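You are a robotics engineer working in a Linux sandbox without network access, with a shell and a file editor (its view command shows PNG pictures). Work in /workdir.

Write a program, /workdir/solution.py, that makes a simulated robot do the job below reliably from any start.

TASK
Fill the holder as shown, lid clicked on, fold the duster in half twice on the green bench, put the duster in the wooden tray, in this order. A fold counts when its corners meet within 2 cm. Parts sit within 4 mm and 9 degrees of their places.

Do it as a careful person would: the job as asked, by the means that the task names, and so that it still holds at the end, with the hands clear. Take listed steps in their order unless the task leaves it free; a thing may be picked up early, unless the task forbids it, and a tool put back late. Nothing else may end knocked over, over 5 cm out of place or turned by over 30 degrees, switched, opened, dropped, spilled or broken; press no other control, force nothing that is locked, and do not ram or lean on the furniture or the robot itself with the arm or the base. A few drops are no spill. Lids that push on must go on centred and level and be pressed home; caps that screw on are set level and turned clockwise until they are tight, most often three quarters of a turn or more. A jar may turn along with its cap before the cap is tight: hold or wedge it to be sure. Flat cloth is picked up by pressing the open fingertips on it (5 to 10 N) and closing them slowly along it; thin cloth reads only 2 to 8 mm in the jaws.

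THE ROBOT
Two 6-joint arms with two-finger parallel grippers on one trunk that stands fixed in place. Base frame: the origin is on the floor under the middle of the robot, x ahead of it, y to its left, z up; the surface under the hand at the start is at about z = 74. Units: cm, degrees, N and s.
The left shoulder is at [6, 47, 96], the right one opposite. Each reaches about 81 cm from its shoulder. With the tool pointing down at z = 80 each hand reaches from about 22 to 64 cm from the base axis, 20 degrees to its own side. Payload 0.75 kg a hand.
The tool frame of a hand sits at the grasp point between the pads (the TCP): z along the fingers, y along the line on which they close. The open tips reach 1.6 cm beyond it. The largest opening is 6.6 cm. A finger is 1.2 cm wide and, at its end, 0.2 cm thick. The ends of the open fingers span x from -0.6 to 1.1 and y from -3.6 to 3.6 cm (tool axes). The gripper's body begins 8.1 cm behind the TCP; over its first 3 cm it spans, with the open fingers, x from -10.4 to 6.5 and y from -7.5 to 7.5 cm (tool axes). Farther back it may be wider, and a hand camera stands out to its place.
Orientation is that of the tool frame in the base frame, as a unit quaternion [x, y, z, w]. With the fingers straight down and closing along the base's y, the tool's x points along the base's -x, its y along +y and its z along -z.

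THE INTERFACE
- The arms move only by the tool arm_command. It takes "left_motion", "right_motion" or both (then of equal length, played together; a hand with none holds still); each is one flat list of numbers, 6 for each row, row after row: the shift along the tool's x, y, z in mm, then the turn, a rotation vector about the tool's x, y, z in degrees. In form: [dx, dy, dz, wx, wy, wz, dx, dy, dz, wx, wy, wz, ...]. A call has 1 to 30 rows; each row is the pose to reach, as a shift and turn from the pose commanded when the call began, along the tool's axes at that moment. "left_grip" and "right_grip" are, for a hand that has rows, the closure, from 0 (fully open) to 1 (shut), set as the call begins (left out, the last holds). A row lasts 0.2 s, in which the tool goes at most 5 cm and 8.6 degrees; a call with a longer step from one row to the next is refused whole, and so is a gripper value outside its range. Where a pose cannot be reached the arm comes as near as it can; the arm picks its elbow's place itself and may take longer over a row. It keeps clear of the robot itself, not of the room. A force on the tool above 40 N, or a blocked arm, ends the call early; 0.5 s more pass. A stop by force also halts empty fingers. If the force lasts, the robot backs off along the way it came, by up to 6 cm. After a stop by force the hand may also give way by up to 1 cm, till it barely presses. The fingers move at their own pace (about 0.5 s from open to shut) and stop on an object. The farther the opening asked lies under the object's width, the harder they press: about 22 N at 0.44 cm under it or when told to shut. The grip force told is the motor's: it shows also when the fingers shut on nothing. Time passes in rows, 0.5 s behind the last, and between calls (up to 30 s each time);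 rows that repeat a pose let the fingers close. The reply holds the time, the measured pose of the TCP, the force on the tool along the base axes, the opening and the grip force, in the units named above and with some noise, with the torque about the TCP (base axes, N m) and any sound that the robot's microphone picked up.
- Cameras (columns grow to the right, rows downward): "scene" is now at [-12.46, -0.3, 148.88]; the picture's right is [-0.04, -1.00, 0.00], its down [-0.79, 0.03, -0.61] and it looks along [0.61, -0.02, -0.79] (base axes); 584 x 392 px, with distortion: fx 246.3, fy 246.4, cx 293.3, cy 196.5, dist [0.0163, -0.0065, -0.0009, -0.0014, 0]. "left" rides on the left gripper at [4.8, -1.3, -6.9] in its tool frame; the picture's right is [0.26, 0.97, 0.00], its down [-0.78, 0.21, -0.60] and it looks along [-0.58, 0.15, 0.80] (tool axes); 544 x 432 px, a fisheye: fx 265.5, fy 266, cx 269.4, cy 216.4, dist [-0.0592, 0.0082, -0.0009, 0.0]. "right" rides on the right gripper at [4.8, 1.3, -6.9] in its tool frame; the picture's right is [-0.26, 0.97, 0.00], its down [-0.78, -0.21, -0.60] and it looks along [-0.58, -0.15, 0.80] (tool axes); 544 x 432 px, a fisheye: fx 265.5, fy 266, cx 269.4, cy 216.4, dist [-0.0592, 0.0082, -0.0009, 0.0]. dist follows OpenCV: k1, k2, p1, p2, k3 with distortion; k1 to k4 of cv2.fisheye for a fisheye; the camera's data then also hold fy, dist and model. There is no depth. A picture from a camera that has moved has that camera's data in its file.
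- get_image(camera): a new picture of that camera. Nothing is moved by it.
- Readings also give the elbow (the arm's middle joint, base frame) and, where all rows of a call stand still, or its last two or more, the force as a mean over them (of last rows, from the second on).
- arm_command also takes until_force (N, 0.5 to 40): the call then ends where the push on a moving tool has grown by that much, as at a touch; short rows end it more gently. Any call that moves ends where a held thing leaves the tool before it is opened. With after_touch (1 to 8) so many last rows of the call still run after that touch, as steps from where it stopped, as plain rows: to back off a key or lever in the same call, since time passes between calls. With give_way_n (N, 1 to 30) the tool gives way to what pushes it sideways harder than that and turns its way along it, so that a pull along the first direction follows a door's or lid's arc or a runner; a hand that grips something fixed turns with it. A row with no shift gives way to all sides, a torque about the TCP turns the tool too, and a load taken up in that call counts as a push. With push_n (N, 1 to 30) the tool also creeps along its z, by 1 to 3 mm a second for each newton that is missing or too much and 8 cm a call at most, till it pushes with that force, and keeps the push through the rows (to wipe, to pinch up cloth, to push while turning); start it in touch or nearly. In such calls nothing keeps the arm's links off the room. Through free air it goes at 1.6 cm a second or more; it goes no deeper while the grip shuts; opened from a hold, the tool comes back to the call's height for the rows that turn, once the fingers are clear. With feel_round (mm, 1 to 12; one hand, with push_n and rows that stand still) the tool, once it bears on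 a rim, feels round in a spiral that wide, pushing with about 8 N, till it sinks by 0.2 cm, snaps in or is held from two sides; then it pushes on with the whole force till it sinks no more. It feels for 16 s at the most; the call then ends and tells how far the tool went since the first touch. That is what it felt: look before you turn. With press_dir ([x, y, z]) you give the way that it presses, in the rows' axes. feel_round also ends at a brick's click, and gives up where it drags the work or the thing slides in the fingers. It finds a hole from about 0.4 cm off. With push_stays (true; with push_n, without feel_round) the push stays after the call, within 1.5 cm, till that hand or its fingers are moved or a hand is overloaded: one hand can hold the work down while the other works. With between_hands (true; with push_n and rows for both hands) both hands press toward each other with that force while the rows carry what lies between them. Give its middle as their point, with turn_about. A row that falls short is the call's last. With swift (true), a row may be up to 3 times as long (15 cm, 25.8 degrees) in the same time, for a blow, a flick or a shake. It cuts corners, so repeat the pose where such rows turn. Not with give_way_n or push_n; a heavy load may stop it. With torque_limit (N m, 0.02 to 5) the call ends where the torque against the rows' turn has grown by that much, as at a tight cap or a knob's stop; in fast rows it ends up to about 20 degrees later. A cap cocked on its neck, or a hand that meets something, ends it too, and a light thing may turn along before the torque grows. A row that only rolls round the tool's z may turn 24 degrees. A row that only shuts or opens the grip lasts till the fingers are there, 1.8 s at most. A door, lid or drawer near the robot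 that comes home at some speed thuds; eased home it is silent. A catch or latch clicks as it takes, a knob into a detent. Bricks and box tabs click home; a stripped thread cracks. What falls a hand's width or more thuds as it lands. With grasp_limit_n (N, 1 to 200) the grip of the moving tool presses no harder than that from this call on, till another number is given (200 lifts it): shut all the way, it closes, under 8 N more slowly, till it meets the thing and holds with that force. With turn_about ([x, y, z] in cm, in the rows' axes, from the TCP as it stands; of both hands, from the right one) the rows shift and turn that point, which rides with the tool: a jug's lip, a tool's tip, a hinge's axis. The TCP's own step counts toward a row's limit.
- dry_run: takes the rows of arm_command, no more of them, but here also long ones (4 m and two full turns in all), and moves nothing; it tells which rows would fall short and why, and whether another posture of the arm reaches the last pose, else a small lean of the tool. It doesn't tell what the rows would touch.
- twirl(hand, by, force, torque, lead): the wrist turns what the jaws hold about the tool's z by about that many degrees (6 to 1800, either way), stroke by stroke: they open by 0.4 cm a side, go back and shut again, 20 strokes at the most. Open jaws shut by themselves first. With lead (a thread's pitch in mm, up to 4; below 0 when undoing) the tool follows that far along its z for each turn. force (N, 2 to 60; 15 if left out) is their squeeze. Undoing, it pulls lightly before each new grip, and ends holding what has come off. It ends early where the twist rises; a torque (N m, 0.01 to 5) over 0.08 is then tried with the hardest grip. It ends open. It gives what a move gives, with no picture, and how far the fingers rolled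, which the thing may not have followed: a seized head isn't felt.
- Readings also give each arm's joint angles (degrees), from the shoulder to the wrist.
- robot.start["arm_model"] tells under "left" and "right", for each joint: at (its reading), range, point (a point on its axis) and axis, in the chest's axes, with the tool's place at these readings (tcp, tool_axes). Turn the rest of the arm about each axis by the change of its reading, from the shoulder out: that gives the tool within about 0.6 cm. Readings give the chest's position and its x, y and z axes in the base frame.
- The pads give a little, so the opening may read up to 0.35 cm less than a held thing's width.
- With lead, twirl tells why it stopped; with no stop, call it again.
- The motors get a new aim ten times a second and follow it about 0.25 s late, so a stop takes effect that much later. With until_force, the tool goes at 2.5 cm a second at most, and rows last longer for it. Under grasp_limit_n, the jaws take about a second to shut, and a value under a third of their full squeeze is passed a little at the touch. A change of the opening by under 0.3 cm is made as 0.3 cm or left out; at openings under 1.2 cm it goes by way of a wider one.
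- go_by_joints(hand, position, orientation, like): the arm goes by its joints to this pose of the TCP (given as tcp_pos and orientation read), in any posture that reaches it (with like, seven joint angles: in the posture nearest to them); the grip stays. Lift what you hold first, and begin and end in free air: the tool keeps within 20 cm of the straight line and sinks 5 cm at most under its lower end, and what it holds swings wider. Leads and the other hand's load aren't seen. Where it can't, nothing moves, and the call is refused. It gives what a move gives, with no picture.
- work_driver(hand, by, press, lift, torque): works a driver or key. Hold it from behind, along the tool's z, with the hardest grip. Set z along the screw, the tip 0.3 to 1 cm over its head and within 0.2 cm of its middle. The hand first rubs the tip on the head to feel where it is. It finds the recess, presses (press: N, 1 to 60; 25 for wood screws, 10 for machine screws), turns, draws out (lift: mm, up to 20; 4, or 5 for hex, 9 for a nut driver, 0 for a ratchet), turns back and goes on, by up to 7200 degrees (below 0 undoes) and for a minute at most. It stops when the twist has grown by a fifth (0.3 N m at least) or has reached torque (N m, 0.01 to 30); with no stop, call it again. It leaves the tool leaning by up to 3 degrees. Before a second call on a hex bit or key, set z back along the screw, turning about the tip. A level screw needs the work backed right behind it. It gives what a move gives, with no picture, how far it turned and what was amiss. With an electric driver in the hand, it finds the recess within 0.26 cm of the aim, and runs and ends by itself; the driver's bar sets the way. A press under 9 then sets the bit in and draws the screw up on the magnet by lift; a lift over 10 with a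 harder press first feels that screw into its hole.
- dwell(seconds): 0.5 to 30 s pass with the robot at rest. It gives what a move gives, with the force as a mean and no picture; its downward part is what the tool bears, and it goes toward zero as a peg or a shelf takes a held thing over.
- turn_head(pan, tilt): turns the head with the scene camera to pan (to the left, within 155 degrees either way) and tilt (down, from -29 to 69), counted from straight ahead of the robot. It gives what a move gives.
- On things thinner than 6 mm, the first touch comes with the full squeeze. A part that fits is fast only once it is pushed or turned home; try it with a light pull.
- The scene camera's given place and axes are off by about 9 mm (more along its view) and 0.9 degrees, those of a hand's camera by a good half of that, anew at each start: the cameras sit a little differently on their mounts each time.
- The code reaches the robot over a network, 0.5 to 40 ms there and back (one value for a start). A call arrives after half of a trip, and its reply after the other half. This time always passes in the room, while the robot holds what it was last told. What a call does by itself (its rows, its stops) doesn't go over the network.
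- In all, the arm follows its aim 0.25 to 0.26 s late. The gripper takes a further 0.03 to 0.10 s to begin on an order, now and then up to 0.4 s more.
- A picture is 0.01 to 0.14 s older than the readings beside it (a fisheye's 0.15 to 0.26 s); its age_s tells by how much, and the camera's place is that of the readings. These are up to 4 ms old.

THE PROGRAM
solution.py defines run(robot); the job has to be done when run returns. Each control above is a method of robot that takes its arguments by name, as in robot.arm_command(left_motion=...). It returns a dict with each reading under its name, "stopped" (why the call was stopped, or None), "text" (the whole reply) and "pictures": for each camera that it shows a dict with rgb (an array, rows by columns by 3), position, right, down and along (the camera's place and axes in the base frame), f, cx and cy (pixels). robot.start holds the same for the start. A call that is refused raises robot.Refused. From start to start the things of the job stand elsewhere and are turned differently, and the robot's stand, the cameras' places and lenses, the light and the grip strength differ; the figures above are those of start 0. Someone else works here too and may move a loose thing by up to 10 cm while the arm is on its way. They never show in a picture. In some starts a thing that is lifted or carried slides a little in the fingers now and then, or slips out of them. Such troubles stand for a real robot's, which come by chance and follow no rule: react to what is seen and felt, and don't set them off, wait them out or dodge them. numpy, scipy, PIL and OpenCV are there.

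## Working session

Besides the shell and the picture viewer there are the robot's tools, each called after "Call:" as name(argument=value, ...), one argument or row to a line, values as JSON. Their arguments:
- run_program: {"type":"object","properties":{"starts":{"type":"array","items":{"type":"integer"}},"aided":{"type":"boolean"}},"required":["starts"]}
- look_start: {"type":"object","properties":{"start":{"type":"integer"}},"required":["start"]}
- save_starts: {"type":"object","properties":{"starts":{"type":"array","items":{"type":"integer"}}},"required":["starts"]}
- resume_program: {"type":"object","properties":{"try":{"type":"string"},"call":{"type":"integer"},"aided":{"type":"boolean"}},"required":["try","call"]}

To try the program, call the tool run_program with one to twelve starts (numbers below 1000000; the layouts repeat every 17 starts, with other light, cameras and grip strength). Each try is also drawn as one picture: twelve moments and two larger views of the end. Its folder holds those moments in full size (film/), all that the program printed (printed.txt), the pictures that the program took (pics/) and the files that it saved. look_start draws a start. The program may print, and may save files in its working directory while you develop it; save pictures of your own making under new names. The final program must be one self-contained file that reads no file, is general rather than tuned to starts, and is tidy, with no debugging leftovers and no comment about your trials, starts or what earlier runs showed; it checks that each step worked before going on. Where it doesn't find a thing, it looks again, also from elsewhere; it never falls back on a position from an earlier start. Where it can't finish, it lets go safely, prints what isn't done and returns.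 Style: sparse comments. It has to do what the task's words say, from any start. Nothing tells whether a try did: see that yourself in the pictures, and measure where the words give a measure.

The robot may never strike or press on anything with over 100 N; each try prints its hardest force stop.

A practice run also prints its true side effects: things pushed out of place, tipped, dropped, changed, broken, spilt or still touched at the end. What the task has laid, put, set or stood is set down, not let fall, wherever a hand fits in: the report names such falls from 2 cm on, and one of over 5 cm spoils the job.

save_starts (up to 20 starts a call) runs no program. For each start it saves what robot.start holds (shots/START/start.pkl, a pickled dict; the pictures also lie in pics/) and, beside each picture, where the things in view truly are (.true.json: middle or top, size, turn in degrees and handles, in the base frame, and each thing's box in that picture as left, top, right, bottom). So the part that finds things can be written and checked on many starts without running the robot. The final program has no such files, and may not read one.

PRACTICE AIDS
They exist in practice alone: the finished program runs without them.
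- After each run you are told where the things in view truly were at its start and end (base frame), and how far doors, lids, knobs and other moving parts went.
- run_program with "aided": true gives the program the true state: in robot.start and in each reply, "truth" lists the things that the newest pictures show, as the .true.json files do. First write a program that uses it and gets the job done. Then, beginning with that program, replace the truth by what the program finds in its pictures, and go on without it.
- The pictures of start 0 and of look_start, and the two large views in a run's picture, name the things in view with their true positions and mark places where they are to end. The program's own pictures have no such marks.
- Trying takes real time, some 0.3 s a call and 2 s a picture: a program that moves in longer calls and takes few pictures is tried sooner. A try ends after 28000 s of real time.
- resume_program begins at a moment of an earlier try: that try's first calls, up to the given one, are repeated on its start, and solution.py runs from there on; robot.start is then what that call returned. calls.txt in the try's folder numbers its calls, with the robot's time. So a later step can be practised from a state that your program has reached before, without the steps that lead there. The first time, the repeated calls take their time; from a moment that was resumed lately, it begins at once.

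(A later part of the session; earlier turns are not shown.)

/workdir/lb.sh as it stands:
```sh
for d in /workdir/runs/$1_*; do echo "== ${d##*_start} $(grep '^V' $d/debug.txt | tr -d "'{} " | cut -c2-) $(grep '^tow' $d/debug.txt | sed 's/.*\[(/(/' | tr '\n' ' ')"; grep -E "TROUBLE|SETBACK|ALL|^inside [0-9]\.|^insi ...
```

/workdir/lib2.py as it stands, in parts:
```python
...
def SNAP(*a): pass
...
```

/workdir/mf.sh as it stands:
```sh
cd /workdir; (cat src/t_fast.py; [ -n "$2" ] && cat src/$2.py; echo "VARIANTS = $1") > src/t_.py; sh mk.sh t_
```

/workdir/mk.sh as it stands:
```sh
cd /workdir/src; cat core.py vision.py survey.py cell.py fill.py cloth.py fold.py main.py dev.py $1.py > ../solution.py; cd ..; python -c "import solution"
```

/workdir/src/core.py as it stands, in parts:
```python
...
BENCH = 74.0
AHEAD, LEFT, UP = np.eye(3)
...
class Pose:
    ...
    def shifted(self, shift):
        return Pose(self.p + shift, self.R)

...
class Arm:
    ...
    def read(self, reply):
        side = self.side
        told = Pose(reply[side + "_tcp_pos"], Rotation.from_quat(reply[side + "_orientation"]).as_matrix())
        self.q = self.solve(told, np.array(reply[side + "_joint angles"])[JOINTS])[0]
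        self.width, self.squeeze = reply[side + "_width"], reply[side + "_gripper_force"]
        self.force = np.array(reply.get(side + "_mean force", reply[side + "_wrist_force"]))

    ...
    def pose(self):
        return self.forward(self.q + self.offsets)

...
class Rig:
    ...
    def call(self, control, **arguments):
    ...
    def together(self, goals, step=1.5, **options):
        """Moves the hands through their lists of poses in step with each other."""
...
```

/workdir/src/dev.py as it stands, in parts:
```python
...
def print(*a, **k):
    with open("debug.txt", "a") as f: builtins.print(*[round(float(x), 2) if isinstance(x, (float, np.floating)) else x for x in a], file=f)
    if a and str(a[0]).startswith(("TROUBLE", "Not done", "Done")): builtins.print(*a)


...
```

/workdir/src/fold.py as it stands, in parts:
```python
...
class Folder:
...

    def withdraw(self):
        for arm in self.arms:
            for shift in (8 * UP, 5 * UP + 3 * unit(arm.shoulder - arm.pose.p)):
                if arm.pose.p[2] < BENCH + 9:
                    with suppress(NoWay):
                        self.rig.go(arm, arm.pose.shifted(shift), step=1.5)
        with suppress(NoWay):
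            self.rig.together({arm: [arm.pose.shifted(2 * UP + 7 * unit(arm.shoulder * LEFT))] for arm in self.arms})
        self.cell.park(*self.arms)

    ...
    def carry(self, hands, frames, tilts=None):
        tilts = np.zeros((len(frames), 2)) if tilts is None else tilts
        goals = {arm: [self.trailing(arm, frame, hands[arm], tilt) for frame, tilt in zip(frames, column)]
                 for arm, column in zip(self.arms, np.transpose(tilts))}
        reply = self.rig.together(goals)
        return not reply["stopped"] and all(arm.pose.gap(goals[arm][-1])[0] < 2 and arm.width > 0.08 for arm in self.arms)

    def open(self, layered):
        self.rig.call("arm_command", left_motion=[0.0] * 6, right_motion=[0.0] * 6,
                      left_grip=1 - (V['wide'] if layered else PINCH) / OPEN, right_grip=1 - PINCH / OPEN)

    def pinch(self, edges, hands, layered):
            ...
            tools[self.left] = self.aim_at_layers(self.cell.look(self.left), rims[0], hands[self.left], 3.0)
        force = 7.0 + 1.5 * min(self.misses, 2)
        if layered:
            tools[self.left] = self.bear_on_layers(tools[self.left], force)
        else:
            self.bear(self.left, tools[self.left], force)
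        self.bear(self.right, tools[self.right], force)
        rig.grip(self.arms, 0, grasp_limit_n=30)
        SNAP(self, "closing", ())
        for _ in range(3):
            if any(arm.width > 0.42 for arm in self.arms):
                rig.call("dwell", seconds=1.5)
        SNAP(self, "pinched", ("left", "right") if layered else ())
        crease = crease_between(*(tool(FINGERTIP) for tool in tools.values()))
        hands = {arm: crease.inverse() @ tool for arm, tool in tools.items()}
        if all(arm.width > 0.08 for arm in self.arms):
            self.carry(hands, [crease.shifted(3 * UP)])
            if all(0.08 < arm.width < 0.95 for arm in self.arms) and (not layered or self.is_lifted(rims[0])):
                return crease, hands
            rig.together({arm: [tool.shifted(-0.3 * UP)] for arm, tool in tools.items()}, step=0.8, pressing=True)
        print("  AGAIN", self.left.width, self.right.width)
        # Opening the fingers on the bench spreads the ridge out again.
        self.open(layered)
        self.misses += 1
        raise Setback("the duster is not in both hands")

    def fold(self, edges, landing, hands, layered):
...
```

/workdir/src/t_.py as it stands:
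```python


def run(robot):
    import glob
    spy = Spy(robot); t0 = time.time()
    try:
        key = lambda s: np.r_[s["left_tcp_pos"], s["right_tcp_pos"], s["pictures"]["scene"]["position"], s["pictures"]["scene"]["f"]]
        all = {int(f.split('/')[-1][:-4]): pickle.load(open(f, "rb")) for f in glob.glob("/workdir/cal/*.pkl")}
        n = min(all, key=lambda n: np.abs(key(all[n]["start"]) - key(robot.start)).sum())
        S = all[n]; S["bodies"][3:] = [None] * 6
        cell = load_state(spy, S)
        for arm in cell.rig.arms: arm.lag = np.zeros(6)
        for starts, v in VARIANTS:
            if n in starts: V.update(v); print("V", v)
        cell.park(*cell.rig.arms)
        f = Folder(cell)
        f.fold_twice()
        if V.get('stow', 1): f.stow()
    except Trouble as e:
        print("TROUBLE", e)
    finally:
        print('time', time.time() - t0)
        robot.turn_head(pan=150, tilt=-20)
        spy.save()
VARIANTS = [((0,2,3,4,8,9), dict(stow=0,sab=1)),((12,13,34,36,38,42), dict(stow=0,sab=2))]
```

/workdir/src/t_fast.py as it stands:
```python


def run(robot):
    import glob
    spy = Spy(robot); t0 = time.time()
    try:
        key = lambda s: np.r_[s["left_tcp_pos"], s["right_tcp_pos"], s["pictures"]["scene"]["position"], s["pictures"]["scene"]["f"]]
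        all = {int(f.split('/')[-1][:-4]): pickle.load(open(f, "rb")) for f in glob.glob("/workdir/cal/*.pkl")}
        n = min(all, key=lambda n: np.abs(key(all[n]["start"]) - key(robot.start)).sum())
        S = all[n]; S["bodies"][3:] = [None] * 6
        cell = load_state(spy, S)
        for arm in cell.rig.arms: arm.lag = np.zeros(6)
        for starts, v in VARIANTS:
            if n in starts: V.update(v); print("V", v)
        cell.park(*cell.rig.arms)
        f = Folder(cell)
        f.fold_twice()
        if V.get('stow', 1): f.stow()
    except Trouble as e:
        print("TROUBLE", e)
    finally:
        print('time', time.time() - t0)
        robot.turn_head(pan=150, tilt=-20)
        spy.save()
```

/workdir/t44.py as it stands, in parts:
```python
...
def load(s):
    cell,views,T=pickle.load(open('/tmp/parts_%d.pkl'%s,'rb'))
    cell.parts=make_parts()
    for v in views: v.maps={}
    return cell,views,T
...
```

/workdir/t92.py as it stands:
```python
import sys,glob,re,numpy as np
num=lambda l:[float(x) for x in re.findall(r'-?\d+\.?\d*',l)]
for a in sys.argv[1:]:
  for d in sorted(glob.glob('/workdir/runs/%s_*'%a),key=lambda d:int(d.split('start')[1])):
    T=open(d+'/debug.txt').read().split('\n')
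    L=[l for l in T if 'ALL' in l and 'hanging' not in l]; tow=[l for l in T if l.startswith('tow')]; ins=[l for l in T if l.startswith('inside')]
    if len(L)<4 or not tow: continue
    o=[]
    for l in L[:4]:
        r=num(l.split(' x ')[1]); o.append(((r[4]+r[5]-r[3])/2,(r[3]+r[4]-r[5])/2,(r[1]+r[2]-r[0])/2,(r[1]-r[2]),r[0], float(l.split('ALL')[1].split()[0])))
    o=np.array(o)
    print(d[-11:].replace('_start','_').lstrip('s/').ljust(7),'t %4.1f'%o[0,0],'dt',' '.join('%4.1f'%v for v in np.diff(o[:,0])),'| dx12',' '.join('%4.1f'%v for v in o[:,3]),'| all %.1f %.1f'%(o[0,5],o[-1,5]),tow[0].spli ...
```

```bash
cd /workdir && tail -16 runs/150_start42/debug.txt | cut -c1-170; tail -18 runs/152_start9/debug.txt | cut -c1-170; echo; grep -h hanging runs/15[01]_*/debug.txt | grep ALL | cut -c1-120; python - <<'E'
import pickle
L=pickle.load(open('/workdir/runs/152_start0/log.pkl','rb'))['log']
for i in list(range(53,64)):
    n,kw,r=L[i]; print(i+1,n,{k:(len(v)//6 if 'motion' in k else v) for k,v in kw.items()},r['t'],r['left_width'],r['left_gripper_force'],r['right_width'],r['right_gripper_force'])
E
```

```text
  tray 1.0
40 outline area 624 ext 17.3 34.3 c3 30.1 11.6 c0 -0.4 0.9 c1-2 -0.3 0.8 c2 -0.3 -34.3
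plan [0. 0. 0.] [29.8 -8.  74. ] [(1, 20), (1, -6)]
  rim [29.32 -4.63 74.05] ends 2 0.13
  rim [46.79 -4.84 73.47] ends 2 -0.92
  band [0.07 0.07] [1.3  1.57]
  band [0.04 0.06] [1.27 1.53]
   bear 0 [-0.05 -0.02  0.08] tilt 0.13 F [-0.66 -0.64  5.8 ]
  heel [-0.73 -1.  ] [0.6 0.6] 0.04
   bear 1 [ 0.03 -0.04  0.62] tilt -0.16 F [-1.33 -1.58  6.72]
67 pinched c3 29.3 9.4 c0 0.2 1.0 c1-2 -0.2 0.9 c2 0 -30.3 w 0.71 0.76
  lifted 0.0 [ 0.04  0.11 -1.26]
72 hanging c3 21.1 0.5 x 0.2 -1.8 -2.2 y -0.4 -1.4 -1.8 z -1.2 -1.0 -3.7 ALL 4.7 w 0.25 0.18
  tray 1.0
85 outline area 357 ext 19.2 15.7 c3 30.6 -0.3 x -1.0 -1.3 -4.0 y 0.1 -1.0 -1.7 ALL 4.3
time 275.41
28 hanging c3 21.5 12.0 c0 0 1.0 c1-2 -3.7 1.8 c2 -0.3 -34.3 w 0.2 0.13
  tray 1.0
41 outline area 609 ext 16.4 34.2 c3 30 11.8 c0 -0.3 1.0 c1-2 1.4 1.0 c2 0 -34.4
plan [0. 0. 0.] [29.8 -8.  74. ] [(3, 20), (3, -6)]
  rim [29.06 -5.25 74.04] ends 2 0.1
  rim [46.29 -4.63 74.25] ends 2 0.45
  band [0.03 0.16] [1.78 1.92]
  band [0.02 0.16] [1.79 1.83]
   bear 0 [-0.03  0.1   0.12] tilt 0.09 F [-0.45 -0.42  8.7 ]
  heel [-1.22 -1.25] [0.56 0.64] 0.06
   bear 0 [-0.08 -0.08  0.01] tilt -0.05 F [-0.67 -1.41  8.75]
64 closing c3 29.1 9.3 c0 0.4 1.5 c1-2 1.4 0.8 c2 0.5 -30.2
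69 pinched c3 29.1 9.3 c0 0.4 1.5 c1-2 1.4 0.8 c2 0.5 -30.2 w 0.68 0.26
  lifted 0.0 [ 0.03  0.12 -1.19]
74 hanging c3 21.5 0.1 x 0 -2.4 -2.8 y -0.7 -2.3 -2.0 z -1.4 -1.3 -3.6 ALL 5.0 w 0.24 0.22
  tray 1.0
87 outline area 346 ext 19.2 14.9 c3 31.0 0.4 x -1.2 -1.7 -4.0 y -0.3 -1.8 -1.7 ALL 4.3
time 260.14

66 hanging c3 21.6 -1.0 x 0.2 -1.3 -1.3 y 0.3 -1.0 -0.3 ALL 2.0 w 0.26 0.18
65 hanging c3 21.6 -1.0 x 0 -2.0 -2.0 y 0.7 -0.1 0.2 z 0.4 0.9 0 ALL 2.2 w 0.27 0.16
62 hanging c3 21.8 -0.4 x 0.5 -2.2 -2.3 y 0.4 -1.1 -0.3 z 0 0.5 -0.2 ALL 3.1 w 0.26 0.17
106 hanging c3 26.2 -1.3 x 0.1 -1.6 -1.5 y 0.1 -0.5 0.3 z 0.1 0.5 0 ALL 1.8 w 0.34 0.17
79 hanging c3 21.4 -0.9 x 0 -1.7 -1.7 y 0.2 -0.7 0 z 0.2 0.6 -0.1 ALL 2.0 w 0.24 0.18
65 hanging c3 21.6 -1.5 x 0.2 -1.5 -1.5 y 0.2 -0.7 0.1 z 0.2 0.5 0 ALL 1.9 w 0.25 0.18
83 hanging c3 26.4 -0.6 x 0.2 -1.3 -0.9 y 0.2 -0.6 0.1 z 0.2 0.5 0 ALL 1.7 w 0.34 0.16
67 hanging c3 21.8 -1.0 x 0.2 -2.3 -2.5 y -0.3 -1.2 0 ALL 2.7 w 0.24 0.16
67 hanging c3 21.7 -0.5 x 0.3 -1.7 -1.8 y 0.2 -0.8 -0.1 ALL 2.3 w 0.3 0.19
72 hanging c3 21.1 0.5 x 0.2 -1.8 -2.2 y -0.4 -1.4 -1.8 z -1.2 -1.0 -3.7 ALL 4.7 w 0.25 0.18
63 hanging c3 21.5 -1.2 x 0.5 -1.4 -1.4 y 0.5 -0.3 0.3 z 0.3 0.7 -0.1 ALL 2.1 w 0.33 0.17
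63 hanging c3 21.1 -1.1 x 0.1 -1.0 -0.5 y 0.2 0 0.4 z 0.2 0.6 -0.1 ALL 1.2 w 0.33 0.18
78 hanging c3 21.7 -3.9 x 0.7 -0.8 -1.1 y 0.3 3.3 2.0 z -1.0 2.1 -0.1 ALL 4.6 w 0.26 0.23
66 hanging c3 21.4 -1.0 x 0.3 -0.9 -0.8 y 0.7 -0.1 0 z 0.1 0.8 -0.2 ALL 1.6 w 0.27 0.16
66 hanging c3 21.6 -0.7 x 0 -1.3 -1.3 y 0.3 -0.3 0.2 z 0.2 0.5 0 ALL 1.5 w 0.26 0.17
92 hanging c3 26.7 -0.4 x 0.3 -2.0 -2.1 y 0.3 -0.5 0.4 z 0.2 0.7 -0.2 ALL 2.5 w 0.2 0.2
67 hanging c3 22.3 -1.0 x 0.1 -1.7 -1.6 y 0.2 -0.2 -0.3 z 0.5 1.2 -0.3 ALL 2.1 w 0.22 0.18
67 hanging c3 21.7 -1.2 x 0 -2.1 -2.1 y 0.2 -0.6 0.3 z 0.2 0.5 0 ALL 2.3 w 0.26 0.18
111 hanging c3 26.5 -0.5 x 0 -1.9 -1.5 y 0.1 -0.8 -0.5 z 0.2 0.6 0 ALL 2.1 w 0.26 0.16
62 hanging c3 22.3 -1.3 x 0.1 -1.6 -1.3 y -0.1 -0.9 0.2 ALL 1.9 w 0.33 0.16
68 hanging c3 21.8 -0.5 x 0 -1.9 -1.8 y 0.3 -0.2 0.1 z 0.1 0.6 -0.1 ALL 2.0 w 0.27 0.19
70 hanging c3 21.5 -1.6 x 0.2 -1.7 -1.7 y 0.6 0 0.3 z 0.4 0.9 0 ALL 2.1 w 0.39 0.18
65 hanging c3 21.6 -1.3 x 0.6 -1.6 -1.6 y -0.1 -0.4 0.1 z 0 0.6 -0.1 ALL 2.3 w 0.36 0.17
64 hanging c3 21.3 -0.6 x 0.8 -2.2 -2.3 y 0.1 -0.7 0.2 z 0.2 0.7 -0.1 ALL 3.1 w 0.24 0.18
54 arm_command {'right_motion': 4} 105.0 4.5 0.1 4.5 0.1
55 arm_command {'right_motion': 5} 106.5 4.52 0.5 4.5 0.0
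56 arm_command {'grasp_limit_n': 30, 'left_motion': 1, 'left_grip': 1.0, 'right_motion': 1, 'right_grip': 1.0} 112.0 0.26 2.7 0.7 2.6Traceback (most recent call last):
  File "<stdin>", line 4, in <module>
KeyError: 't'
```

```bash
cd /workdir && python - <<'E'
import pickle
for run,rng in (('152_start0',range(54,63)),('152_start9',range(61,72)),('152_start3',range(99,109))):
  L=pickle.load(open('/workdir/runs/%s/log.pkl'%run,'rb'))['log']
  for i in rng:
    n,kw,r=L[i]
    if 't' in r: print(i+1,n,{k:(len(v)//6 if 'motion' in k else v) for k,v in kw.items()},r['t'],'L',r['left_width'],r['left_gripper_force'],r['left_wrist_force'][2],'R',r['right_width'],r['right_gripper_force'],r['right_wrist_force'][2])
  print()
E
sed -n 54,62p runs/152_start0/calls.txt | cut -c1-200
```

```text
55 arm_command {'right_motion': 5} 106.5 L 4.52 0.5 6.2 R 4.5 0.0 9.3
56 arm_command {'grasp_limit_n': 30, 'left_motion': 1, 'left_grip': 1.0, 'right_motion': 1, 'right_grip': 1.0} 112.0 L 0.26 2.7 6.2 R 0.7 2.6 9.9
58 dwell {'seconds': 1.5} 114.1 L 0.26 2.7 7.6 R 0.7 2.7 8.5
59 dwell {'seconds': 1.5} 116.2 L 0.26 2.5 6.8 R 0.7 2.8 8.4
60 dwell {'seconds': 1.5} 118.2 L 0.26 2.9 7.4 R 0.7 2.3 9.4
62 arm_command {'left_motion': 5, 'right_motion': 5} 119.8 L 0.23 2.1 -1.0 R 0.18 21.7 0.1
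63 arm_command {'left_motion': 26, 'right_motion': 26} 125.6 L 0.23 2.5 -0.2 R 0.18 21.4 -0.8

62 arm_command {'right_motion': 5} 112.7 L 5.48 0.1 9.1 R 4.53 0.0 9.1
63 arm_command {'grasp_limit_n': 30, 'left_motion': 1, 'left_grip': 1.0, 'right_motion': 1, 'right_grip': 1.0} 118.2 L 0.68 3.4 8.4 R 0.26 5.0 9.4
65 dwell {'seconds': 1.5} 120.3 L 0.68 3.1 7.9 R 0.26 5.1 9.4
66 dwell {'seconds': 1.5} 122.3 L 0.68 4.1 8.4 R 0.26 5.2 10.5
67 dwell {'seconds': 1.5} 124.3 L 0.68 3.2 9.4 R 0.26 5.6 10.9
70 arm_command {'left_motion': 6, 'right_motion': 6} 126.0 L 0.24 26.9 -0.3 R 0.22 3.7 0.1
72 arm_command {'left_motion': 26, 'right_motion': 26} 132.0 L 0.24 26.1 -0.7 R 0.22 3.9 0.1

100 arm_command {'grasp_limit_n': 30, 'left_motion': 1, 'left_grip': 1.0, 'right_motion': 1, 'right_grip': 1.0} 192.3 L 0.56 3.8 6.0 R 0.84 30.2 7.1
102 dwell {'seconds': 1.5} 194.4 L 0.22 33.1 6.4 R 0.84 30.0 7.3
103 dwell {'seconds': 1.5} 196.4 L 0.22 33.1 6.5 R 0.84 30.4 7.3
104 dwell {'seconds': 1.5} 198.4 L 0.22 32.5 7.5 R 0.84 30.1 6.5
107 arm_command {'left_motion': 5, 'right_motion': 5} 200.0 L 0.22 32.5 -0.7 R 0.22 9.9 -0.7
109 arm_command {'left_motion': 26, 'right_motion': 26} 205.9 L 0.24 33.4 0.5 R 0.2 9.5 0.7

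54 105.0 s arm_command
55 106.5 s arm_command
56 112.0 s arm_command
57 112.1 s get_image
58 114.1 s dwell
59 116.2 s dwell
60 118.2 s dwell
61 118.2 s get_image
62 119.8 s arm_command
```

```bash
cd /workdir && python t96.py 152 | cut -c1-140; python - <<'E'
s=open('src/fold.py').read()
s=s.replace('''        SNAP(self, "closing", ())
        for _ in range(3):
            if any(arm.width > 0.42 for arm in self.arms):
                rig.call("dwell", seconds=1.5)
''','')
s=s.replace('''            self.carry(hands, [crease.shifted(3 * UP)])
''','''            # The fingers shut fully only once they no longer press the cloth on the bench.
            rig.together({arm: [arm.pose.shifted(0.25 * UP)] * 3 for arm in self.arms})
            print("  eased", self.left.width, self.right.width, self.left.force[2], self.right.force[2], *(arm.pose.p[2] - tools[arm].p[2] for arm in self.arms))
            self.carry(hands, [crease.shifted(3 * UP)])
''')
s=s.replace('''    def withdraw(self):
''','''    def withdraw(self):
        if all(arm.pose.p[2] < BENCH + 9 for arm in self.arms):
            with suppress(NoWay):
                self.rig.together({arm: [arm.pose.shifted(2 * UP), arm.pose.shifted(2 * UP) @ Pose(-6 * UP)] for arm in self.arms})
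''')
open('src/fold.py','w').write(s)
E
sed -n '/^def line/,/^$/p' src/core.py; sed -n '/def rows/,/def aiming/p' src/core.py; sed -n '/def park/,/^$/p' src/cell.py
```

```text
sab:1
0   F  7.2  9.7 h 0.30 near L 4.0 U 4.0 far L 3.3 U 3.8 | rot L -0.6 U -0.4 sh -0.2 -0.2 w 0.88 0.55 | t  0.8 u  0.2 = 1.5  AGAIN 0.7 0.0 SE
2   F  8.2  7.6 h 0.50 near L 4.2 U 4.0 far L 3.5 U 3.8 | rot L  0.0 U  0.0 sh  0.4  0.4 w 0.27 0.17 | t  0.5 u -0.2 = 0.9  AGAIN 0.2 0.0 SE
3   F  5.3  5.1 h 0.45 near L 4.3 U 4.2 far L 3.5 U 3.6 | rot L -0.6 U -0.9 sh  0.3  0.2 w 0.22 0.84 | t -1.0 u  0.5 = 1.7  AGAIN 0.66 0.0 S
4   F  9.7  6.5 h 0.40 near L 4.3 U 3.9 far L 3.4 U 3.5 | rot L  0.1 U  0.1 sh  0.3  0.5 w 0.27 0.38 | t  0.4 u  0.0 = 1.0  AGAIN 0.76 0.0 S
8   F  9.5  7.7 h 0.40 near L 4.1 U 4.0 far L 3.3 U 3.8 | rot L  0.0 U  0.1 sh  0.5  0.4 w 0.69 0.20 | t  0.3 u  0.1 = 1.0  AGAIN 0.76 0.0 S
9   F  8.7  8.8 h 0.60 near L 4.2 U 3.5 far L 3.1 U 3.0 | rot L -0.5 U  0.2 sh -0.8 -0.5 w 0.68 0.26 | t -1.6 u -0.2 = 4.3  
sab:2
12  F  8.0 10.0 h 0.35 near L 3.6 U 3.7 far L 1.2 U 1.3 | rot L  2.9 U  2.9 sh -0.2 -0.1 w 0.78 0.00 | t  0.0 u  0.5 = 1.3  AGAIN 0.78 0.0 S
13  F  8.2  5.7 h 1.60 near L 3.8 U 3.8 far L 1.5 U 1.0 | rot L -3.4 U -3.8 sh -0.0  0.4 w 0.73 0.00 | t  0.2 u -0.5 = 1.5  AGAIN 0.73 0.0 S
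34  F  5.1  6.0 h -0.76 near L 3.0 U 3.2 far L 1.2 U 1.4 | rot L  2.2 U  2.4 sh -0.2 -0.2 w 0.76 0.00 | t -0.1 u  0.1 = 0.8  AGAIN 0.76 0.0 
36  F  9.9  4.8 h -0.71 near L 3.9 U 4.0 far L 1.7 U 1.5 | rot L -2.2 U -2.6 sh  1.1  1.2 w 0.27 0.00 | t  1.2 u  0.3 = 3.1  SETBACK the lef
38  F  7.0  4.3 h -1.64 near L 3.7 U 3.7 far L 1.4 U 1.5 | rot L  2.8 U  2.8 sh  0.3  0.3 w 0.73 0.00 | t -0.1 u -0.7 = 2.1  AGAIN 0.73 0.0 
42  F  7.6 10.5 h 0.06 near L 2.8 U 4.0 far L 1.3 U 1.2 | rot L -6.0 U -5.6 sh -1.6 -1.6 w 0.32 0.00 | t  2.6 u -0.1 = 3.5  AGAIN 0.32 0.0 S
def line(a, b, step=3.0):
    far, spin = a.gap(b)
    n = int(max(1, np.ceil(far / step), np.ceil(spin / 5.5)))
    return [a.toward(b, (i + 1) / n) for i in range(n)]

    def rows(self, path, settle):
        """Rows that lead each joint by its dead band, so that the tool itself follows the path."""
        last, lead, aims = self.q, np.zeros(6), []
        for q in path:
            lead = np.where(np.abs(q - last) > 0.02, np.sign(q - last) * DEAD_BAND, lead)
            aims.append(q + lead)
            last = q
        if settle:
            aims += [aims[-1], aims[-1], last]
        return self.aiming(aims)

    def aiming(self, aims):
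    def park(self, *arms):
        for arm in arms:
            self.travel(arm, Pose([30, 1.1 * arm.shoulder[1], 102], downward()))
```

```bash
cd /workdir && sh mf.sh "[(tuple(range(100)), dict(stow=1))]"
```

```text
(no output)
```

Call:
run_program(
  starts=[0,2,3,4,8,9,12,13,14,35,37,47],
  aided=true,
)

```text
start 0: the program ran to its end; ended at 207 s after 108 calls; force stops 0; side effects: none; picture: runs/153_start0/film.png
truly, at the start (base frame, cm): polish tin middle [42.6, 28.0, 76.1], turned -127.0 degrees; lemon oil bottle middle [49.0, 45.1, 78.7], turned 162.0 degrees; round wax brush middle [49.6, 22.2, 79.6], turned -173.0 degrees; pale filler stick middle [43.6, 42.2, 77.1], turned 76.0 degrees; dark filler stick middle [29.1, 27.3, 77.1], turned -91.0 degrees; red lid middle [39.0, 18.1, 74.6], turned 103.0 degrees; duster middle [49.1, -3.8, 74.0], its own corners [[31.6, 14.1, 74.1], [31.5, -20.2, 74.1], [65.7, -21.0, 74.1], [65.8, 13.4, 74.1]], 100% lying open; green bench top [65.0, -3.0, 74.0], turned -90.0 degrees; wooden tray top [45.5, -36.4, 74.5], turned -105.0 degrees; wooden tray middle [45.5, -36.4, 75.5], turned -105.0 degrees; leaflet middle [80.7, 25.6, 87.3], turned -107.0 degrees
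truly, at the end (base frame, cm): polish tin middle [42.6, 28.0, 76.1], turned -127.0 degrees; lemon oil bottle middle [49.0, 45.1, 78.7], turned 162.0 degrees; round wax brush middle [49.6, 22.2, 79.6], turned -173.0 degrees; pale filler stick middle [43.6, 42.2, 77.1], turned 76.0 degrees; dark filler stick middle [29.1, 27.3, 77.1], turned -91.0 degrees; red lid middle [39.0, 18.1, 74.6], turned 103.0 degrees; duster middle [44.9, -35.4, 75.3], its own corners [[54.3, -28.8, 74.6], [53.4, -30.1, 74.9], [53.8, -27.8, 74.8], [53.2, -28.0, 74.7]], 26% lying open; wooden tray top [45.5, -36.4, 74.5], turned -105.0 degrees; wooden tray middle [45.5, -36.4, 75.5], turned -105.0 degrees

start 2: the program ran to its end; ended at 259 s after 128 calls; force stops 0; side effects: none; picture: runs/153_start2/film.png
truly, at the start (base frame, cm): polish tin middle [53.2, 21.0, 76.1], turned 99.0 degrees; lemon oil bottle middle [38.3, 22.6, 78.7], turned 89.0 degrees; round wax brush middle [40.6, 45.1, 79.6], turned -74.0 degrees; pale filler stick middle [47.9, 21.5, 77.1], turned 169.0 degrees; dark filler stick middle [48.9, 38.5, 77.1], turned 12.0 degrees; red lid middle [37.9, 31.0, 74.6], turned 60.0 degrees; duster middle [56.7, -9.5, 74.0], its own corners [[38.9, 8.1, 74.1], [39.5, -26.3, 74.1], [73.6, -26.3, 74.1], [73.1, 8.0, 74.1]], 100% lying open; green bench top [70.0, -8.0, 74.0], turned -90.0 degrees; wooden tray top [47.2, -46.2, 74.5], turned -80.0 degrees
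truly, at the end (base frame, cm): lemon oil bottle middle [38.3, 22.6, 78.7], turned 89.0 degrees; round wax brush middle [40.6, 45.1, 79.6], turned -74.0 degrees; pale filler stick middle [47.9, 21.5, 77.1], turned 169.0 degrees; dark filler stick middle [48.9, 38.5, 77.1], turned 12.0 degrees; red lid middle [37.9, 31.0, 74.6], turned 60.0 degrees; duster middle [45.6, -46.1, 74.8], its own corners [[51.1, -35.4, 74.6], [50.4, -36.3, 74.9], [50.0, -35.6, 74.8], [50.3, -35.5, 74.7]], 28% lying open; wooden tray middle [47.3, -46.2, 75.5], turned -80.0 degrees

start 3: the program ran to its end; ended at 195 s after 102 calls; force stops 0; side effects: none; picture: runs/153_start3/film.png
truly, at the start (base frame, cm): polish tin middle [36.4, 29.0, 76.1], turned -5.0 degrees; lemon oil bottle middle [26.7, 48.6, 78.7], turned 24.0 degrees; round wax brush middle [24.7, 40.5, 79.6], turned -137.0 degrees; pale filler stick middle [30.2, 33.5, 77.1], turned -83.0 degrees; dark filler stick middle [39.6, 57.8, 77.1], turned -53.0 degrees; red lid middle [27.3, 26.4, 74.6], turned 106.0 degrees; duster middle [39.9, 1.3, 74.0], its own corners [[20.8, 17.4, 74.1], [24.1, -16.8, 74.1], [58.1, -14.1, 74.1], [54.8, 20.0, 74.1]], 100% lying open; green bench top [60.0, 2.0, 74.0], turned -90.0 degrees; wooden tray middle [47.4, -35.8, 75.5], turned -75.0 degrees
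truly, at the end (base frame, cm): polish tin middle [36.4, 29.0, 76.1], turned -5.0 degrees; red lid middle [27.3, 26.4, 74.6], turned 106.0 degrees; duster middle [47.3, -35.5, 74.9], its own corners [[54.4, -26.4, 74.6], [53.8, -26.8, 74.9], [54.3, -26.0, 74.8], [53.7, -26.3, 74.7]], 27% lying open; green bench top [60.0, 2.0, 74.0], turned -90.0 degrees; wooden tray top [47.4, -35.8, 74.5], turned -75.0 degrees; wooden tray middle [47.4, -35.8, 75.5], turned -75.0 degrees

start 4: the program ran to its end; ended at 207 s after 106 calls; force stops 0; side effects: none; picture: runs/153_start4/film.png
truly, at the start (base frame, cm): polish tin middle [45.1, 20.2, 76.1], turned 174.0 degrees; lemon oil bottle middle [28.2, 36.7, 78.7], turned 114.0 degrees; round wax brush middle [55.0, 48.4, 79.6], turned 48.0 degrees; pale filler stick middle [42.3, 38.7, 77.1], turned -110.0 degrees; dark filler stick middle [47.3, 27.7, 77.1], turned 65.0 degrees; red lid middle [36.2, 23.6, 74.6], turned 104.0 degrees; duster middle [43.7, -6.0, 74.0], its own corners [[26.7, 12.4, 74.1], [25.7, -22.0, 74.1], [59.9, -23.5, 74.1], [60.7, 10.7, 74.1]], 100% lying open; green bench top [65.0, -3.0, 74.0], turned -90.0 degrees; wooden tray top [55.1, -39.1, 74.5], turned -94.0 degrees
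truly, at the end (base frame, cm): polish tin middle [45.1, 20.2, 76.1], turned 174.0 degrees; round wax brush middle [55.0, 48.4, 79.6], turned 48.0 degrees; pale filler stick middle [42.3, 38.7, 77.1], turned -110.0 degrees; dark filler stick middle [47.3, 27.7, 77.1], turned 65.0 degrees; red lid middle [36.2, 23.6, 74.6], turned 104.0 degrees; duster middle [54.2, -37.8, 74.8], its own corners [[63.7, -31.4, 74.6], [63.0, -31.6, 74.9], [63.4, -30.6, 74.7], [63.3, -30.7, 74.6]], 27% lying open; green bench top [65.0, -3.0, 74.0], turned -90.0 degrees; wooden tray top [55.1, -39.1, 74.5], turned -94.0 degrees; wooden tray middle [55.1, -39.1, 75.5], turned -94.0 degrees

start 8: the program ran to its end; ended at 203 s after 103 calls; force stops 0; side effects: none; picture: runs/153_start8/film.png
truly, at the start (base frame, cm): polish tin middle [40.7, 20.7, 76.1], turned -104.0 degrees; lemon oil bottle middle [41.3, 39.5, 78.7], turned -97.0 degrees; round wax brush middle [49.6, 29.5, 79.6], turned 103.0 degrees; pale filler stick middle [37.8, 32.3, 77.1], turned 117.0 degrees; dark filler stick middle [56.9, 46.0, 77.1], turned -82.0 degrees; red lid middle [29.5, 40.2, 74.6], turned 76.0 degrees; duster middle [47.6, -4.9, 74.0], its own corners [[30.5, 13.4, 74.1], [29.7, -20.9, 74.1], [63.8, -22.4, 74.1], [64.6, 11.8, 74.1]], 100% lying open; green bench top [65.0, -3.0, 74.0], turned -90.0 degrees; wooden tray top [55.9, -43.3, 74.5], turned -63.0 degrees
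truly, at the end (base frame, cm): polish tin middle [40.7, 20.7, 76.1], turned -104.0 degrees; lemon oil bottle middle [41.3, 39.5, 78.7], turned -97.0 degrees; round wax brush middle [49.6, 29.5, 79.6], turned 103.0 degrees; pale filler stick middle [37.8, 32.3, 77.1], turned 117.0 degrees; dark filler stick middle [56.9, 46.0, 77.1], turned -82.0 degrees; duster middle [54.7, -43.7, 74.8], its own corners [[57.4, -32.5, 74.6], [57.3, -33.0, 74.9], [57.0, -32.3, 74.7], [56.6, -32.5, 74.7]], 27% lying open; green bench top [65.0, -3.0, 74.0], turned -90.0 degrees; wooden tray middle [55.9, -43.3, 75.5], turned -63.0 degrees

start 9: the program ran to its end; ended at 200 s after 99 calls; force stops 0; side effects: none; picture: runs/153_start9/film.png
truly, at the start (base frame, cm): polish tin middle [40.1, 29.4, 76.1], turned 36.0 degrees; lemon oil bottle middle [41.5, 17.8, 78.7], turned 180.0 degrees; round wax brush middle [41.0, 39.8, 79.6], turned -85.0 degrees; pale filler stick middle [32.5, 30.5, 77.1], turned -55.0 degrees; dark filler stick middle [47.7, 43.1, 77.1], turned 42.0 degrees; red lid middle [41.7, 47.8, 74.6], turned 80.0 degrees; duster middle [44.3, -3.4, 74.0], its own corners [[25.5, 13.2, 74.1], [28.0, -21.1, 74.1], [62.2, -19.3, 74.1], [59.7, 15.0, 74.1]], 100% lying open; green bench top [65.0, -3.0, 74.0], turned -90.0 degrees; wooden tray top [55.9, -44.2, 74.5], turned -75.0 degrees
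truly, at the end (base frame, cm): polish tin middle [40.1, 29.4, 76.1], turned 36.0 degrees; lemon oil bottle middle [41.5, 17.8, 78.7], turned 180.0 degrees; round wax brush middle [41.0, 39.8, 79.6], turned -85.0 degrees; pale filler stick middle [32.5, 30.5, 77.1], turned -55.0 degrees; dark filler stick middle [47.7, 43.1, 77.1], turned 42.0 degrees; red lid middle [41.7, 47.8, 74.6], turned 80.0 degrees; duster middle [54.9, -43.8, 74.9], its own corners [[60.4, -34.1, 74.6], [59.5, -33.7, 74.9], [58.8, -31.9, 74.6], [59.6, -34.4, 74.7]], 29% lying open; wooden tray middle [55.9, -44.2, 75.5], turned -75.0 degrees

start 12: the program ran to its end; ended at 193 s after 101 calls; force stops 0; side effects: none; picture: runs/153_start12/film.png
truly, at the start (base frame, cm): polish tin middle [27.4, 36.7, 76.1], turned -134.0 degrees; lemon oil bottle middle [26.7, 26.8, 78.7], turned 75.0 degrees; round wax brush middle [38.6, 44.1, 79.6], turned 120.0 degrees; pale filler stick middle [32.4, 51.0, 77.1], turned -79.0 degrees; dark filler stick middle [37.2, 35.7, 77.1], turned 15.0 degrees; red lid middle [31.7, 19.6, 74.6], turned 16.0 degrees; duster middle [40.2, -0.9, 74.0], its own corners [[23.2, 17.5, 74.1], [22.2, -16.9, 74.1], [56.4, -18.5, 74.1], [57.2, 15.8, 74.1]], 100% lying open; green bench top [60.0, -3.0, 74.0], turned -90.0 degrees; wooden tray top [51.3, -44.4, 74.5], turned -96.0 degrees
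truly, at the end (base frame, cm): round wax brush middle [38.6, 44.1, 79.6], turned 120.0 degrees; dark filler stick middle [37.2, 35.7, 77.1], turned 15.0 degrees; red lid middle [31.7, 19.6, 74.6], turned 16.0 degrees; duster middle [49.9, -42.9, 74.9], its own corners [[58.7, -35.5, 74.6], [58.2, -36.2, 74.9], [57.8, -33.8, 74.8], [57.4, -34.6, 74.7]], 29% lying open; green bench top [60.0, -3.0, 74.0], turned -90.0 degrees; wooden tray top [51.3, -44.4, 74.5], turned -96.0 degrees; wooden tray middle [51.3, -44.4, 75.5], turned -96.0 degrees

start 13: the program ran to its end; ended at 198 s after 102 calls; force stops 0; side effects: none; picture: runs/153_start13/film.png
truly, at the start (base frame, cm): polish tin middle [45.0, 33.1, 76.1], turned -153.0 degrees; lemon oil bottle middle [44.9, 61.3, 78.7], turned 135.0 degrees; round wax brush middle [48.6, 40.9, 79.6], turned -35.0 degrees; pale filler stick middle [49.1, 54.9, 77.1], turned -142.0 degrees; dark filler stick middle [36.3, 27.8, 77.1], turned -67.0 degrees; red lid middle [33.7, 49.2, 74.6], turned 39.0 degrees; duster middle [43.5, 4.9, 74.0], its own corners [[26.9, 23.7, 74.1], [25.1, -10.6, 74.1], [59.2, -13.1, 74.1], [61.0, 21.2, 74.1]], 100% lying open; green bench top [65.0, 7.0, 74.0], turned -90.0 degrees; wooden tray top [48.6, -33.5, 74.5], turned -78.0 degrees; wooden tray middle [48.6, -33.5, 75.5], turned -78.0 degrees
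truly, at the end (base frame, cm): polish tin middle [45.0, 33.1, 76.1], turned -153.0 degrees; lemon oil bottle middle [44.9, 61.3, 78.7], turned 135.0 degrees; round wax brush middle [48.6, 40.9, 79.6], turned -35.0 degrees; pale filler stick middle [49.1, 54.9, 77.1], turned -142.0 degrees; dark filler stick middle [36.3, 27.8, 77.1], turned -67.0 degrees; duster middle [47.7, -32.4, 75.2], its own corners [[52.6, -22.9, 74.6], [53.3, -24.0, 74.9], [52.8, -22.2, 74.7], [51.9, -22.8, 74.6]], 26% lying open; green bench top [65.0, 7.0, 74.0], turned -90.0 degrees; wooden tray top [48.6, -33.5, 74.5], turned -78.0 degrees; wooden tray middle [48.6, -33.5, 75.5], turned -78.0 degrees

start 14: the program ran to its end; ended at 197 s after 98 calls; force stops 0; side effects: none; picture: runs/153_start14/film.png
truly, at the start (base frame, cm): polish tin middle [42.9, 17.9, 76.1], turned -173.0 degrees; lemon oil bottle middle [39.8, 43.7, 78.7], turned 147.0 degrees; round wax brush middle [44.9, 34.7, 79.6], turned -68.0 degrees; pale filler stick middle [45.1, 24.0, 77.1], turned -115.0 degrees; dark filler stick middle [28.2, 32.2, 77.1], turned -125.0 degrees; red lid middle [37.4, 34.0, 74.6], turned -174.0 degrees; duster middle [47.0, -3.1, 74.0], its own corners [[29.7, 14.9, 74.1], [29.4, -19.5, 74.1], [63.5, -20.3, 74.1], [63.8, 14.0, 74.1]], 100% lying open; green bench top [65.0, -3.0, 74.0], turned -90.0 degrees; wooden tray top [44.2, -36.3, 74.5], turned -78.0 degrees
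truly, at the end (base frame, cm): lemon oil bottle middle [39.8, 43.7, 78.7], turned 147.0 degrees; round wax brush middle [44.9, 34.7, 79.6], turned -68.0 degrees; red lid middle [37.4, 34.0, 74.6], turned -174.0 degrees; duster middle [44.0, -37.1, 74.8], its own corners [[50.2, -26.8, 74.6], [49.4, -27.6, 74.9], [49.5, -27.1, 74.7], [49.2, -27.0, 74.7]], 27% lying open; wooden tray top [44.2, -36.3, 74.5], turned -78.0 degrees; wooden tray middle [44.2, -36.3, 75.5], turned -78.0 degrees

start 35: the program ran to its end; ended at 79 s after 37 calls; force stops 0; side effects: none; picture: runs/153_start35/film.png
truly, at the start (base frame, cm): polish tin middle [43.2, 41.5, 76.1], turned 173.0 degrees; lemon oil bottle middle [53.6, 24.0, 78.7], turned 21.0 degrees; round wax brush middle [43.6, 18.5, 79.6], turned 106.0 degrees; pale filler stick middle [43.3, 31.1, 77.1], turned -120.0 degrees; dark filler stick middle [36.4, 28.2, 77.1], turned -25.0 degrees; red lid middle [35.8, 20.1, 74.6], turned -146.0 degrees; duster middle [55.4, -4.8, 74.0], its own corners [[37.5, 12.7, 74.1], [38.3, -21.7, 74.1], [72.4, -21.5, 74.1], [71.6, 12.8, 74.1]], 100% lying open; green bench top [70.0, -8.0, 74.0], turned -90.0 degrees; wooden tray top [57.9, -45.8, 74.5], turned -88.0 degrees
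truly, at the end (base frame, cm): lemon oil bottle middle [53.6, 24.0, 78.7], turned 21.0 degrees; round wax brush middle [43.6, 18.5, 79.6], turned 106.0 degrees; red lid middle [35.8, 20.1, 74.6], turned -146.0 degrees; duster middle [47.4, -22.7, 74.7], its own corners [[38.4, -5.6, 74.1], [42.3, -39.2, 74.4], [43.1, -40.0, 74.3], [38.6, -6.5, 74.1]], 49% lying open; wooden tray top [57.9, -45.8, 74.5], turned -88.0 degrees; wooden tray middle [57.9, -45.8, 75.5], turned -88.0 degrees
TROUBLE the folded duster lies where the hands can't fold it again

start 37: the program ran to its end; ended at 204 s after 105 calls; force stops 0; side effects: none; picture: runs/153_start37/film.png
truly, at the start (base frame, cm): polish tin middle [36.4, 29.0, 76.1], turned -5.0 degrees; lemon oil bottle middle [26.7, 48.6, 78.7], turned 24.0 degrees; round wax brush middle [24.7, 40.5, 79.6], turned -137.0 degrees; pale filler stick middle [30.2, 33.5, 77.1], turned -83.0 degrees; dark filler stick middle [39.6, 57.8, 77.1], turned -53.0 degrees; red lid middle [27.3, 26.4, 74.6], turned 106.0 degrees; duster middle [39.9, 1.3, 74.0], its own corners [[20.8, 17.4, 74.1], [24.0, -16.8, 74.1], [58.1, -14.2, 74.1], [54.8, 20.0, 74.1]], 100% lying open; green bench top [60.0, 2.0, 74.0], turned -90.0 degrees; wooden tray top [47.4, -35.8, 74.5], turned -75.0 degrees
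truly, at the end (base frame, cm): polish tin middle [36.4, 29.0, 76.1], turned -5.0 degrees; pale filler stick middle [30.2, 33.5, 77.1], turned -83.0 degrees; dark filler stick middle [39.6, 57.8, 77.1], turned -53.0 degrees; red lid middle [27.3, 26.4, 74.6], turned 106.0 degrees; duster middle [46.7, -35.5, 74.9], its own corners [[52.5, -25.4, 74.6], [52.0, -25.4, 74.9], [51.7, -25.0, 74.8], [51.1, -25.5, 74.7]], 27% lying open; green bench top [60.0, 2.0, 74.0], turned -90.0 degrees; wooden tray top [47.4, -35.8, 74.5], turned -75.0 degrees; wooden tray middle [47.4, -35.8, 75.5], turned -75.0 degrees

start 47: the program ran to its end; ended at 210 s after 112 calls; force stops 0; side effects: none; picture: runs/153_start47/film.png
truly, at the start (base frame, cm): polish tin middle [45.0, 33.1, 76.1], turned -153.0 degrees; lemon oil bottle middle [44.9, 61.2, 78.7], turned 135.0 degrees; round wax brush middle [48.6, 40.9, 79.6], turned -35.0 degrees; pale filler stick middle [49.1, 54.9, 77.1], turned -142.0 degrees; dark filler stick middle [36.3, 27.8, 77.1], turned -67.0 degrees; red lid middle [33.7, 49.2, 74.6], turned 39.0 degrees; duster middle [43.5, 4.9, 74.0], its own corners [[26.9, 23.7, 74.1], [25.1, -10.6, 74.1], [59.2, -13.1, 74.1], [61.0, 21.2, 74.1]], 100% lying open; green bench top [65.0, 7.0, 74.0], turned -90.0 degrees; wooden tray top [48.5, -33.5, 74.5], turned -78.0 degrees; wooden tray middle [48.5, -33.5, 75.5], turned -78.0 degrees
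truly, at the end (base frame, cm): polish tin middle [45.0, 33.1, 76.1], turned -153.0 degrees; lemon oil bottle middle [44.9, 61.2, 78.7], turned 135.0 degrees; round wax brush middle [48.6, 40.9, 79.6], turned -35.0 degrees; pale filler stick middle [49.1, 54.9, 77.1], turned -142.0 degrees; dark filler stick middle [36.3, 27.8, 77.1], turned -67.0 degrees; red lid middle [33.7, 49.2, 74.6], turned 39.0 degrees; duster middle [48.2, -33.9, 74.9], its own corners [[55.0, -24.6, 74.6], [55.0, -24.7, 74.9], [55.1, -24.4, 74.8], [54.2, -24.5, 74.7]], 26% lying open; green bench top [65.0, 7.0, 74.0], turned -90.0 degrees; wooden tray top [48.5, -33.5, 74.5], turned -78.0 degrees; wooden tray middle [48.5, -33.5, 75.5], turned -78.0 degrees
```

```bash
cd /workdir && python t96.py 153 | cut -c1-150; python t92.py 153 | cut -c1-130; for s in 0 2 3 4 8 9 12 13 14 37 47; do echo $s $(grep -A1 pinched runs/153_start$s/debug.txt | sed 's/.* w /w /' | tr '\n' ' '); done; cat runs/153_start35/debug.txt | cut -c1-170;  grep -h "#\|SETBACK\|AGAIN" runs/153_*/debug.txt | cut -c1-200
```

```text
stow:1
0   F  9.6  6.1 h 0.45 near L 4.2 U 4.3 far L 3.3 U 3.8 | rot L -0.1 U -0.4 sh  0.4 -0.1 w 0.39 0.18 | t -0.1 u  0.4 = 1.2 2.3 
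2   F 10.4  9.9 h 0.45 near L 3.9 U 4.3 far L 3.2 U 4.1 | rot L -0.1 U  0.3 sh  0.3  0.5 w 0.83 0.22 | t -0.2 u  0.3 = 1.6 1.2 
3   F  7.4  8.7 h 0.50 near L 4.3 U 4.2 far L 3.4 U 3.8 | rot L  0.1 U -0.1 sh  0.5  0.2 w 0.20 0.16 | t  0.2 u -0.1 = 1.5 0.9 
4   F  8.0  8.3 h 0.35 near L 4.2 U 4.1 far L 3.4 U 3.7 | rot L  0.2 U  0.1 sh  0.6  0.1 w 0.27 0.30 | t  0.2 u -0.2 = 0.8 1.1 
8   F  7.7  8.8 h 0.40 near L 4.1 U 4.2 far L 3.4 U 3.9 | rot L  0.1 U  0.2 sh  0.7  0.2 w 0.33 0.20 | t  0.8 u  0.0 = 1.1 0.9 
9   F  7.8  8.4 h 0.30 near L 4.3 U 4.1 far L 3.2 U 3.4 | rot L -0.5 U -0.1 sh -0.5 -0.1 w 0.35 0.29 | t -0.3 u  0.1 = 2.6 2.7 
12  F  7.6  5.1 h 0.55 near L 4.0 U 4.0 far L 3.1 U 3.8 | rot L  0.5 U  0.3 sh  0.2  0.0 w 0.81 0.16 | t  0.2 u  0.5 = 1.5 2.4 
13  F  8.3  7.8 h 0.30 near L 4.5 U 4.0 far L 3.6 U 3.8 | rot L -0.1 U  0.3 sh  0.3  0.4 w 0.23 0.20 | t  0.7 u  0.2 = 1.2 1.9 
14  F  8.3  6.2 h 0.60 near L 4.2 U 3.8 far L 3.3 U 3.5 | rot L  0.3 U  0.6 sh  0.4  0.4 w 0.53 0.19 | t  0.2 u  0.2 = 0.9 1.2 
35 TROUBLE the folded duster lies where the hands can
37  F  7.5  9.8 h 0.50 near L 4.1 U 4.3 far L 3.3 U 4.0 | rot L  0.0 U  0.0 sh  0.3  0.1 w 0.38 0.16 | t  0.2 u  0.5 = 1.2 1.4 
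47  F  7.5  7.8 h 0.35 near L 4.1 U 4.3 far L 3.2 U 4.1 | rot L  0.1 U  0.3 sh  0.5  0.3 w 0.26 0.18 | t  0.6 u  0.1 = 1.0 0.9 
153_0   t -0.1 dt  0.1 -0.2  0.1 | dx12  0.9  1.9  2.5  2.4 | all 1.2 2.3 8.35 [(86, 18) -7.44 27.31 | 9.9 [-1.27  0.06] 2.74 0.18
153_2   t -0.2 dt  0.1 -0.5  0.0 | dx12  1.6  1.6  0.8  0.8 | all 1.6 1.2 8.86 [(87, 18) -9.01 36.99 | 10.2 [ 0.47 -0.66] 9.11 0.5
153_3   t  0.2 dt  0.2 -0.3 -0.0 | dx12  0.5  0.5  0.8  0.7 | all 1.5 0.9 8.13 [(85, 18) -10.2   27.44 | 9.55 [0.14 0.4 ] -8.16 0.
153_4   t  0.2 dt  0.0 -0.5 -0.0 | dx12  0.4  0.4  1.1  1.0 | all 0.8 1.1 8.43 [(86, 18) -17.88  30.5  | 9.4 [-0.88 -0.3 ] -6.35 0
153_8   t  0.8 dt -0.1 -0.8  0.0 | dx12  0.6  0.7  0.7  0.8 | all 1.1 0.9 8.28 [(85, 10) -19.46  34.3  | 9.72 [ 0.7  -1.01] 4.17 0
153_9   t -0.3 dt  0.0  0.0  0.0 | dx12  1.5  1.5  1.9  1.9 | all 2.6 2.7 8.76 [(89, 18) -19.2   35.55 | 10.3 [-0.12  0.16] 6.01 0
153_12  t  0.2 dt -0.1 -0.1  0.0 | dx12  0.9  1.4  2.4  2.4 | all 1.5 2.4 8.28 [(88, 18) -13.55  36.09 | 10.44 [-0.97  0.12] 7.73 
153_13  t  0.7 dt  0.1 -0.1  0.1 | dx12  0.5  0.9  1.9  1.9 | all 1.2 1.9 8.26 [(87, 18) -11.15  25.39 | 9.92 [-1.15 -0.53] -2.15 
153_14  t  0.2 dt -0.1 -0.4  0.0 | dx12  0.6  0.8  0.5  0.4 | all 0.9 1.2 8.17 [(86, 10) -6.85 28.16 | 9.7 [ 1.24 -0.09] 4.48 0.61
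153_37  t  0.2 dt  0.1 -0.0 -0.1 | dx12  0.7  0.6  0.5  0.5 | all 1.2 1.4 8.31 [(86, 10) -10.32  26.55 | 8.66 [ 0.1  -0.11] -0.59 
153_47  t  0.6 dt  0.1 -0.2  0.1 | dx12  0.5  0.5  0.3  0.2 | all 1.0 0.9 8.51 [(85, 18) -11.36  25.4  | 9.43 [0.51 0.06] -5.49 0.
0 w 0.68 0.75 eased 0.21 0.21 2.9 0.4 -0.0 0.3 -- w 0.39 0.18 eased 0.36 0.18 -0.1 -1.4 0.23 0.45
2 w 0.2 0.2 eased 0.2 0.2 0.3 -0.5 0.39 0.25 -- w 0.83 0.22 eased 0.27 0.21 2.2 0.0 0.7 0.38
3 w 0.68 0.2 eased 0.2 0.2 0.2 -1.1 0.57 0.27 -- w 0.2 0.16 eased 0.22 0.16 0.9 2.1 0.19 0.19
4 w 0.22 0.51 eased 0.22 0.19 0.2 -1.1 0.04 0.32 -- w 0.27 0.3 eased 0.27 0.19 0.2 1.9 0.24 0.31
8 w 0.73 0.23 eased 0.2 0.23 -1.1 -0.8 0.16 0.27 -- w 0.33 0.2 eased 0.33 0.2 3.5 -1.2 0.21 0.55
9 w 0.77 0.2 eased 0.22 0.2 0.6 0.0 0.21 0.32 -- w 0.35 0.29 eased 0.26 0.18 1.9 3.0 0.69 0.28
12 w 0.19 0.19 eased 0.19 0.19 0.1 -0.8 0.26 0.32 -- w 0.81 0.16 eased 0.27 0.16 0.4 -0.5 0.26 0.59
13 w 0.69 0.43 eased 0.2 0.2 -1.7 -0.6 0.21 0.25 -- w 0.23 0.2 eased 0.23 0.2 -0.1 0.4 0.24 0.2
14 w 0.21 0.34 eased 0.21 0.21 0.6 -0.7 0.35 0.17 -- w 0.53 0.19 eased 0.25 0.19 -0.4 0.8 0.3 0.33
37 w 0.24 0.19 eased 0.24 0.19 0.0 -1.6 0.71 0.56 -- w 0.38 0.16 eased 0.35 0.16 0.0 2.3 0.17 0.28
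47 w 0.2 0.3 eased 0.2 0.2 0.2 1.2 0.39 0.24 -- w 0.26 0.18 eased 0.26 0.18 -0.7 1.1 0.61 0.25
V {'stow': 1}
  tray 1.0
4 outline area 1195 ext 34.1 33.5 c3 71.6 12.8 c0 -34.1 -0.1 c1-2 -34.1 -0.2 c2 0.8 -34.3
plan [0. 0. 0.] [32.35 -5.5  74.  ] [(-89, 10), (91, 0)]
  rim [54.87 11.98 73.92] ends 2 -0.16
  rim [ 55.53 -22.3   73.91] ends 2 -0.16
   bear 1 [-0.13  0.06  0.34] tilt -0.08 F [-2.71  2.    7.25]
   bear 0 [-0.08 -0.06  0.15] tilt -0.16 F [-1.7  -0.99  7.08]
19 pinched c3 69.4 12.7 c0 -29.9 0 c1-2 -29.8 -0.2 c2 0.9 -34.2 w 0.21 0.21
  eased 0.21 0.21 2.2 -0.3 0.35 0.21
24 hanging c3 26.2 11.7 c0 -0.1 1.1 c1-2 -0.7 0.5 c2 0.6 -33.7 w 0.21 0.21
  tray 0.82
36 outline area 603 ext 15.5 33.9 c3 38.6 -6.5 c0 -0.2 0.9 c1-2 -0.8 0.8 c2 4.5 -33.5
TROUBLE the folded duster lies where the hands can't fold it again
time 117.48
```

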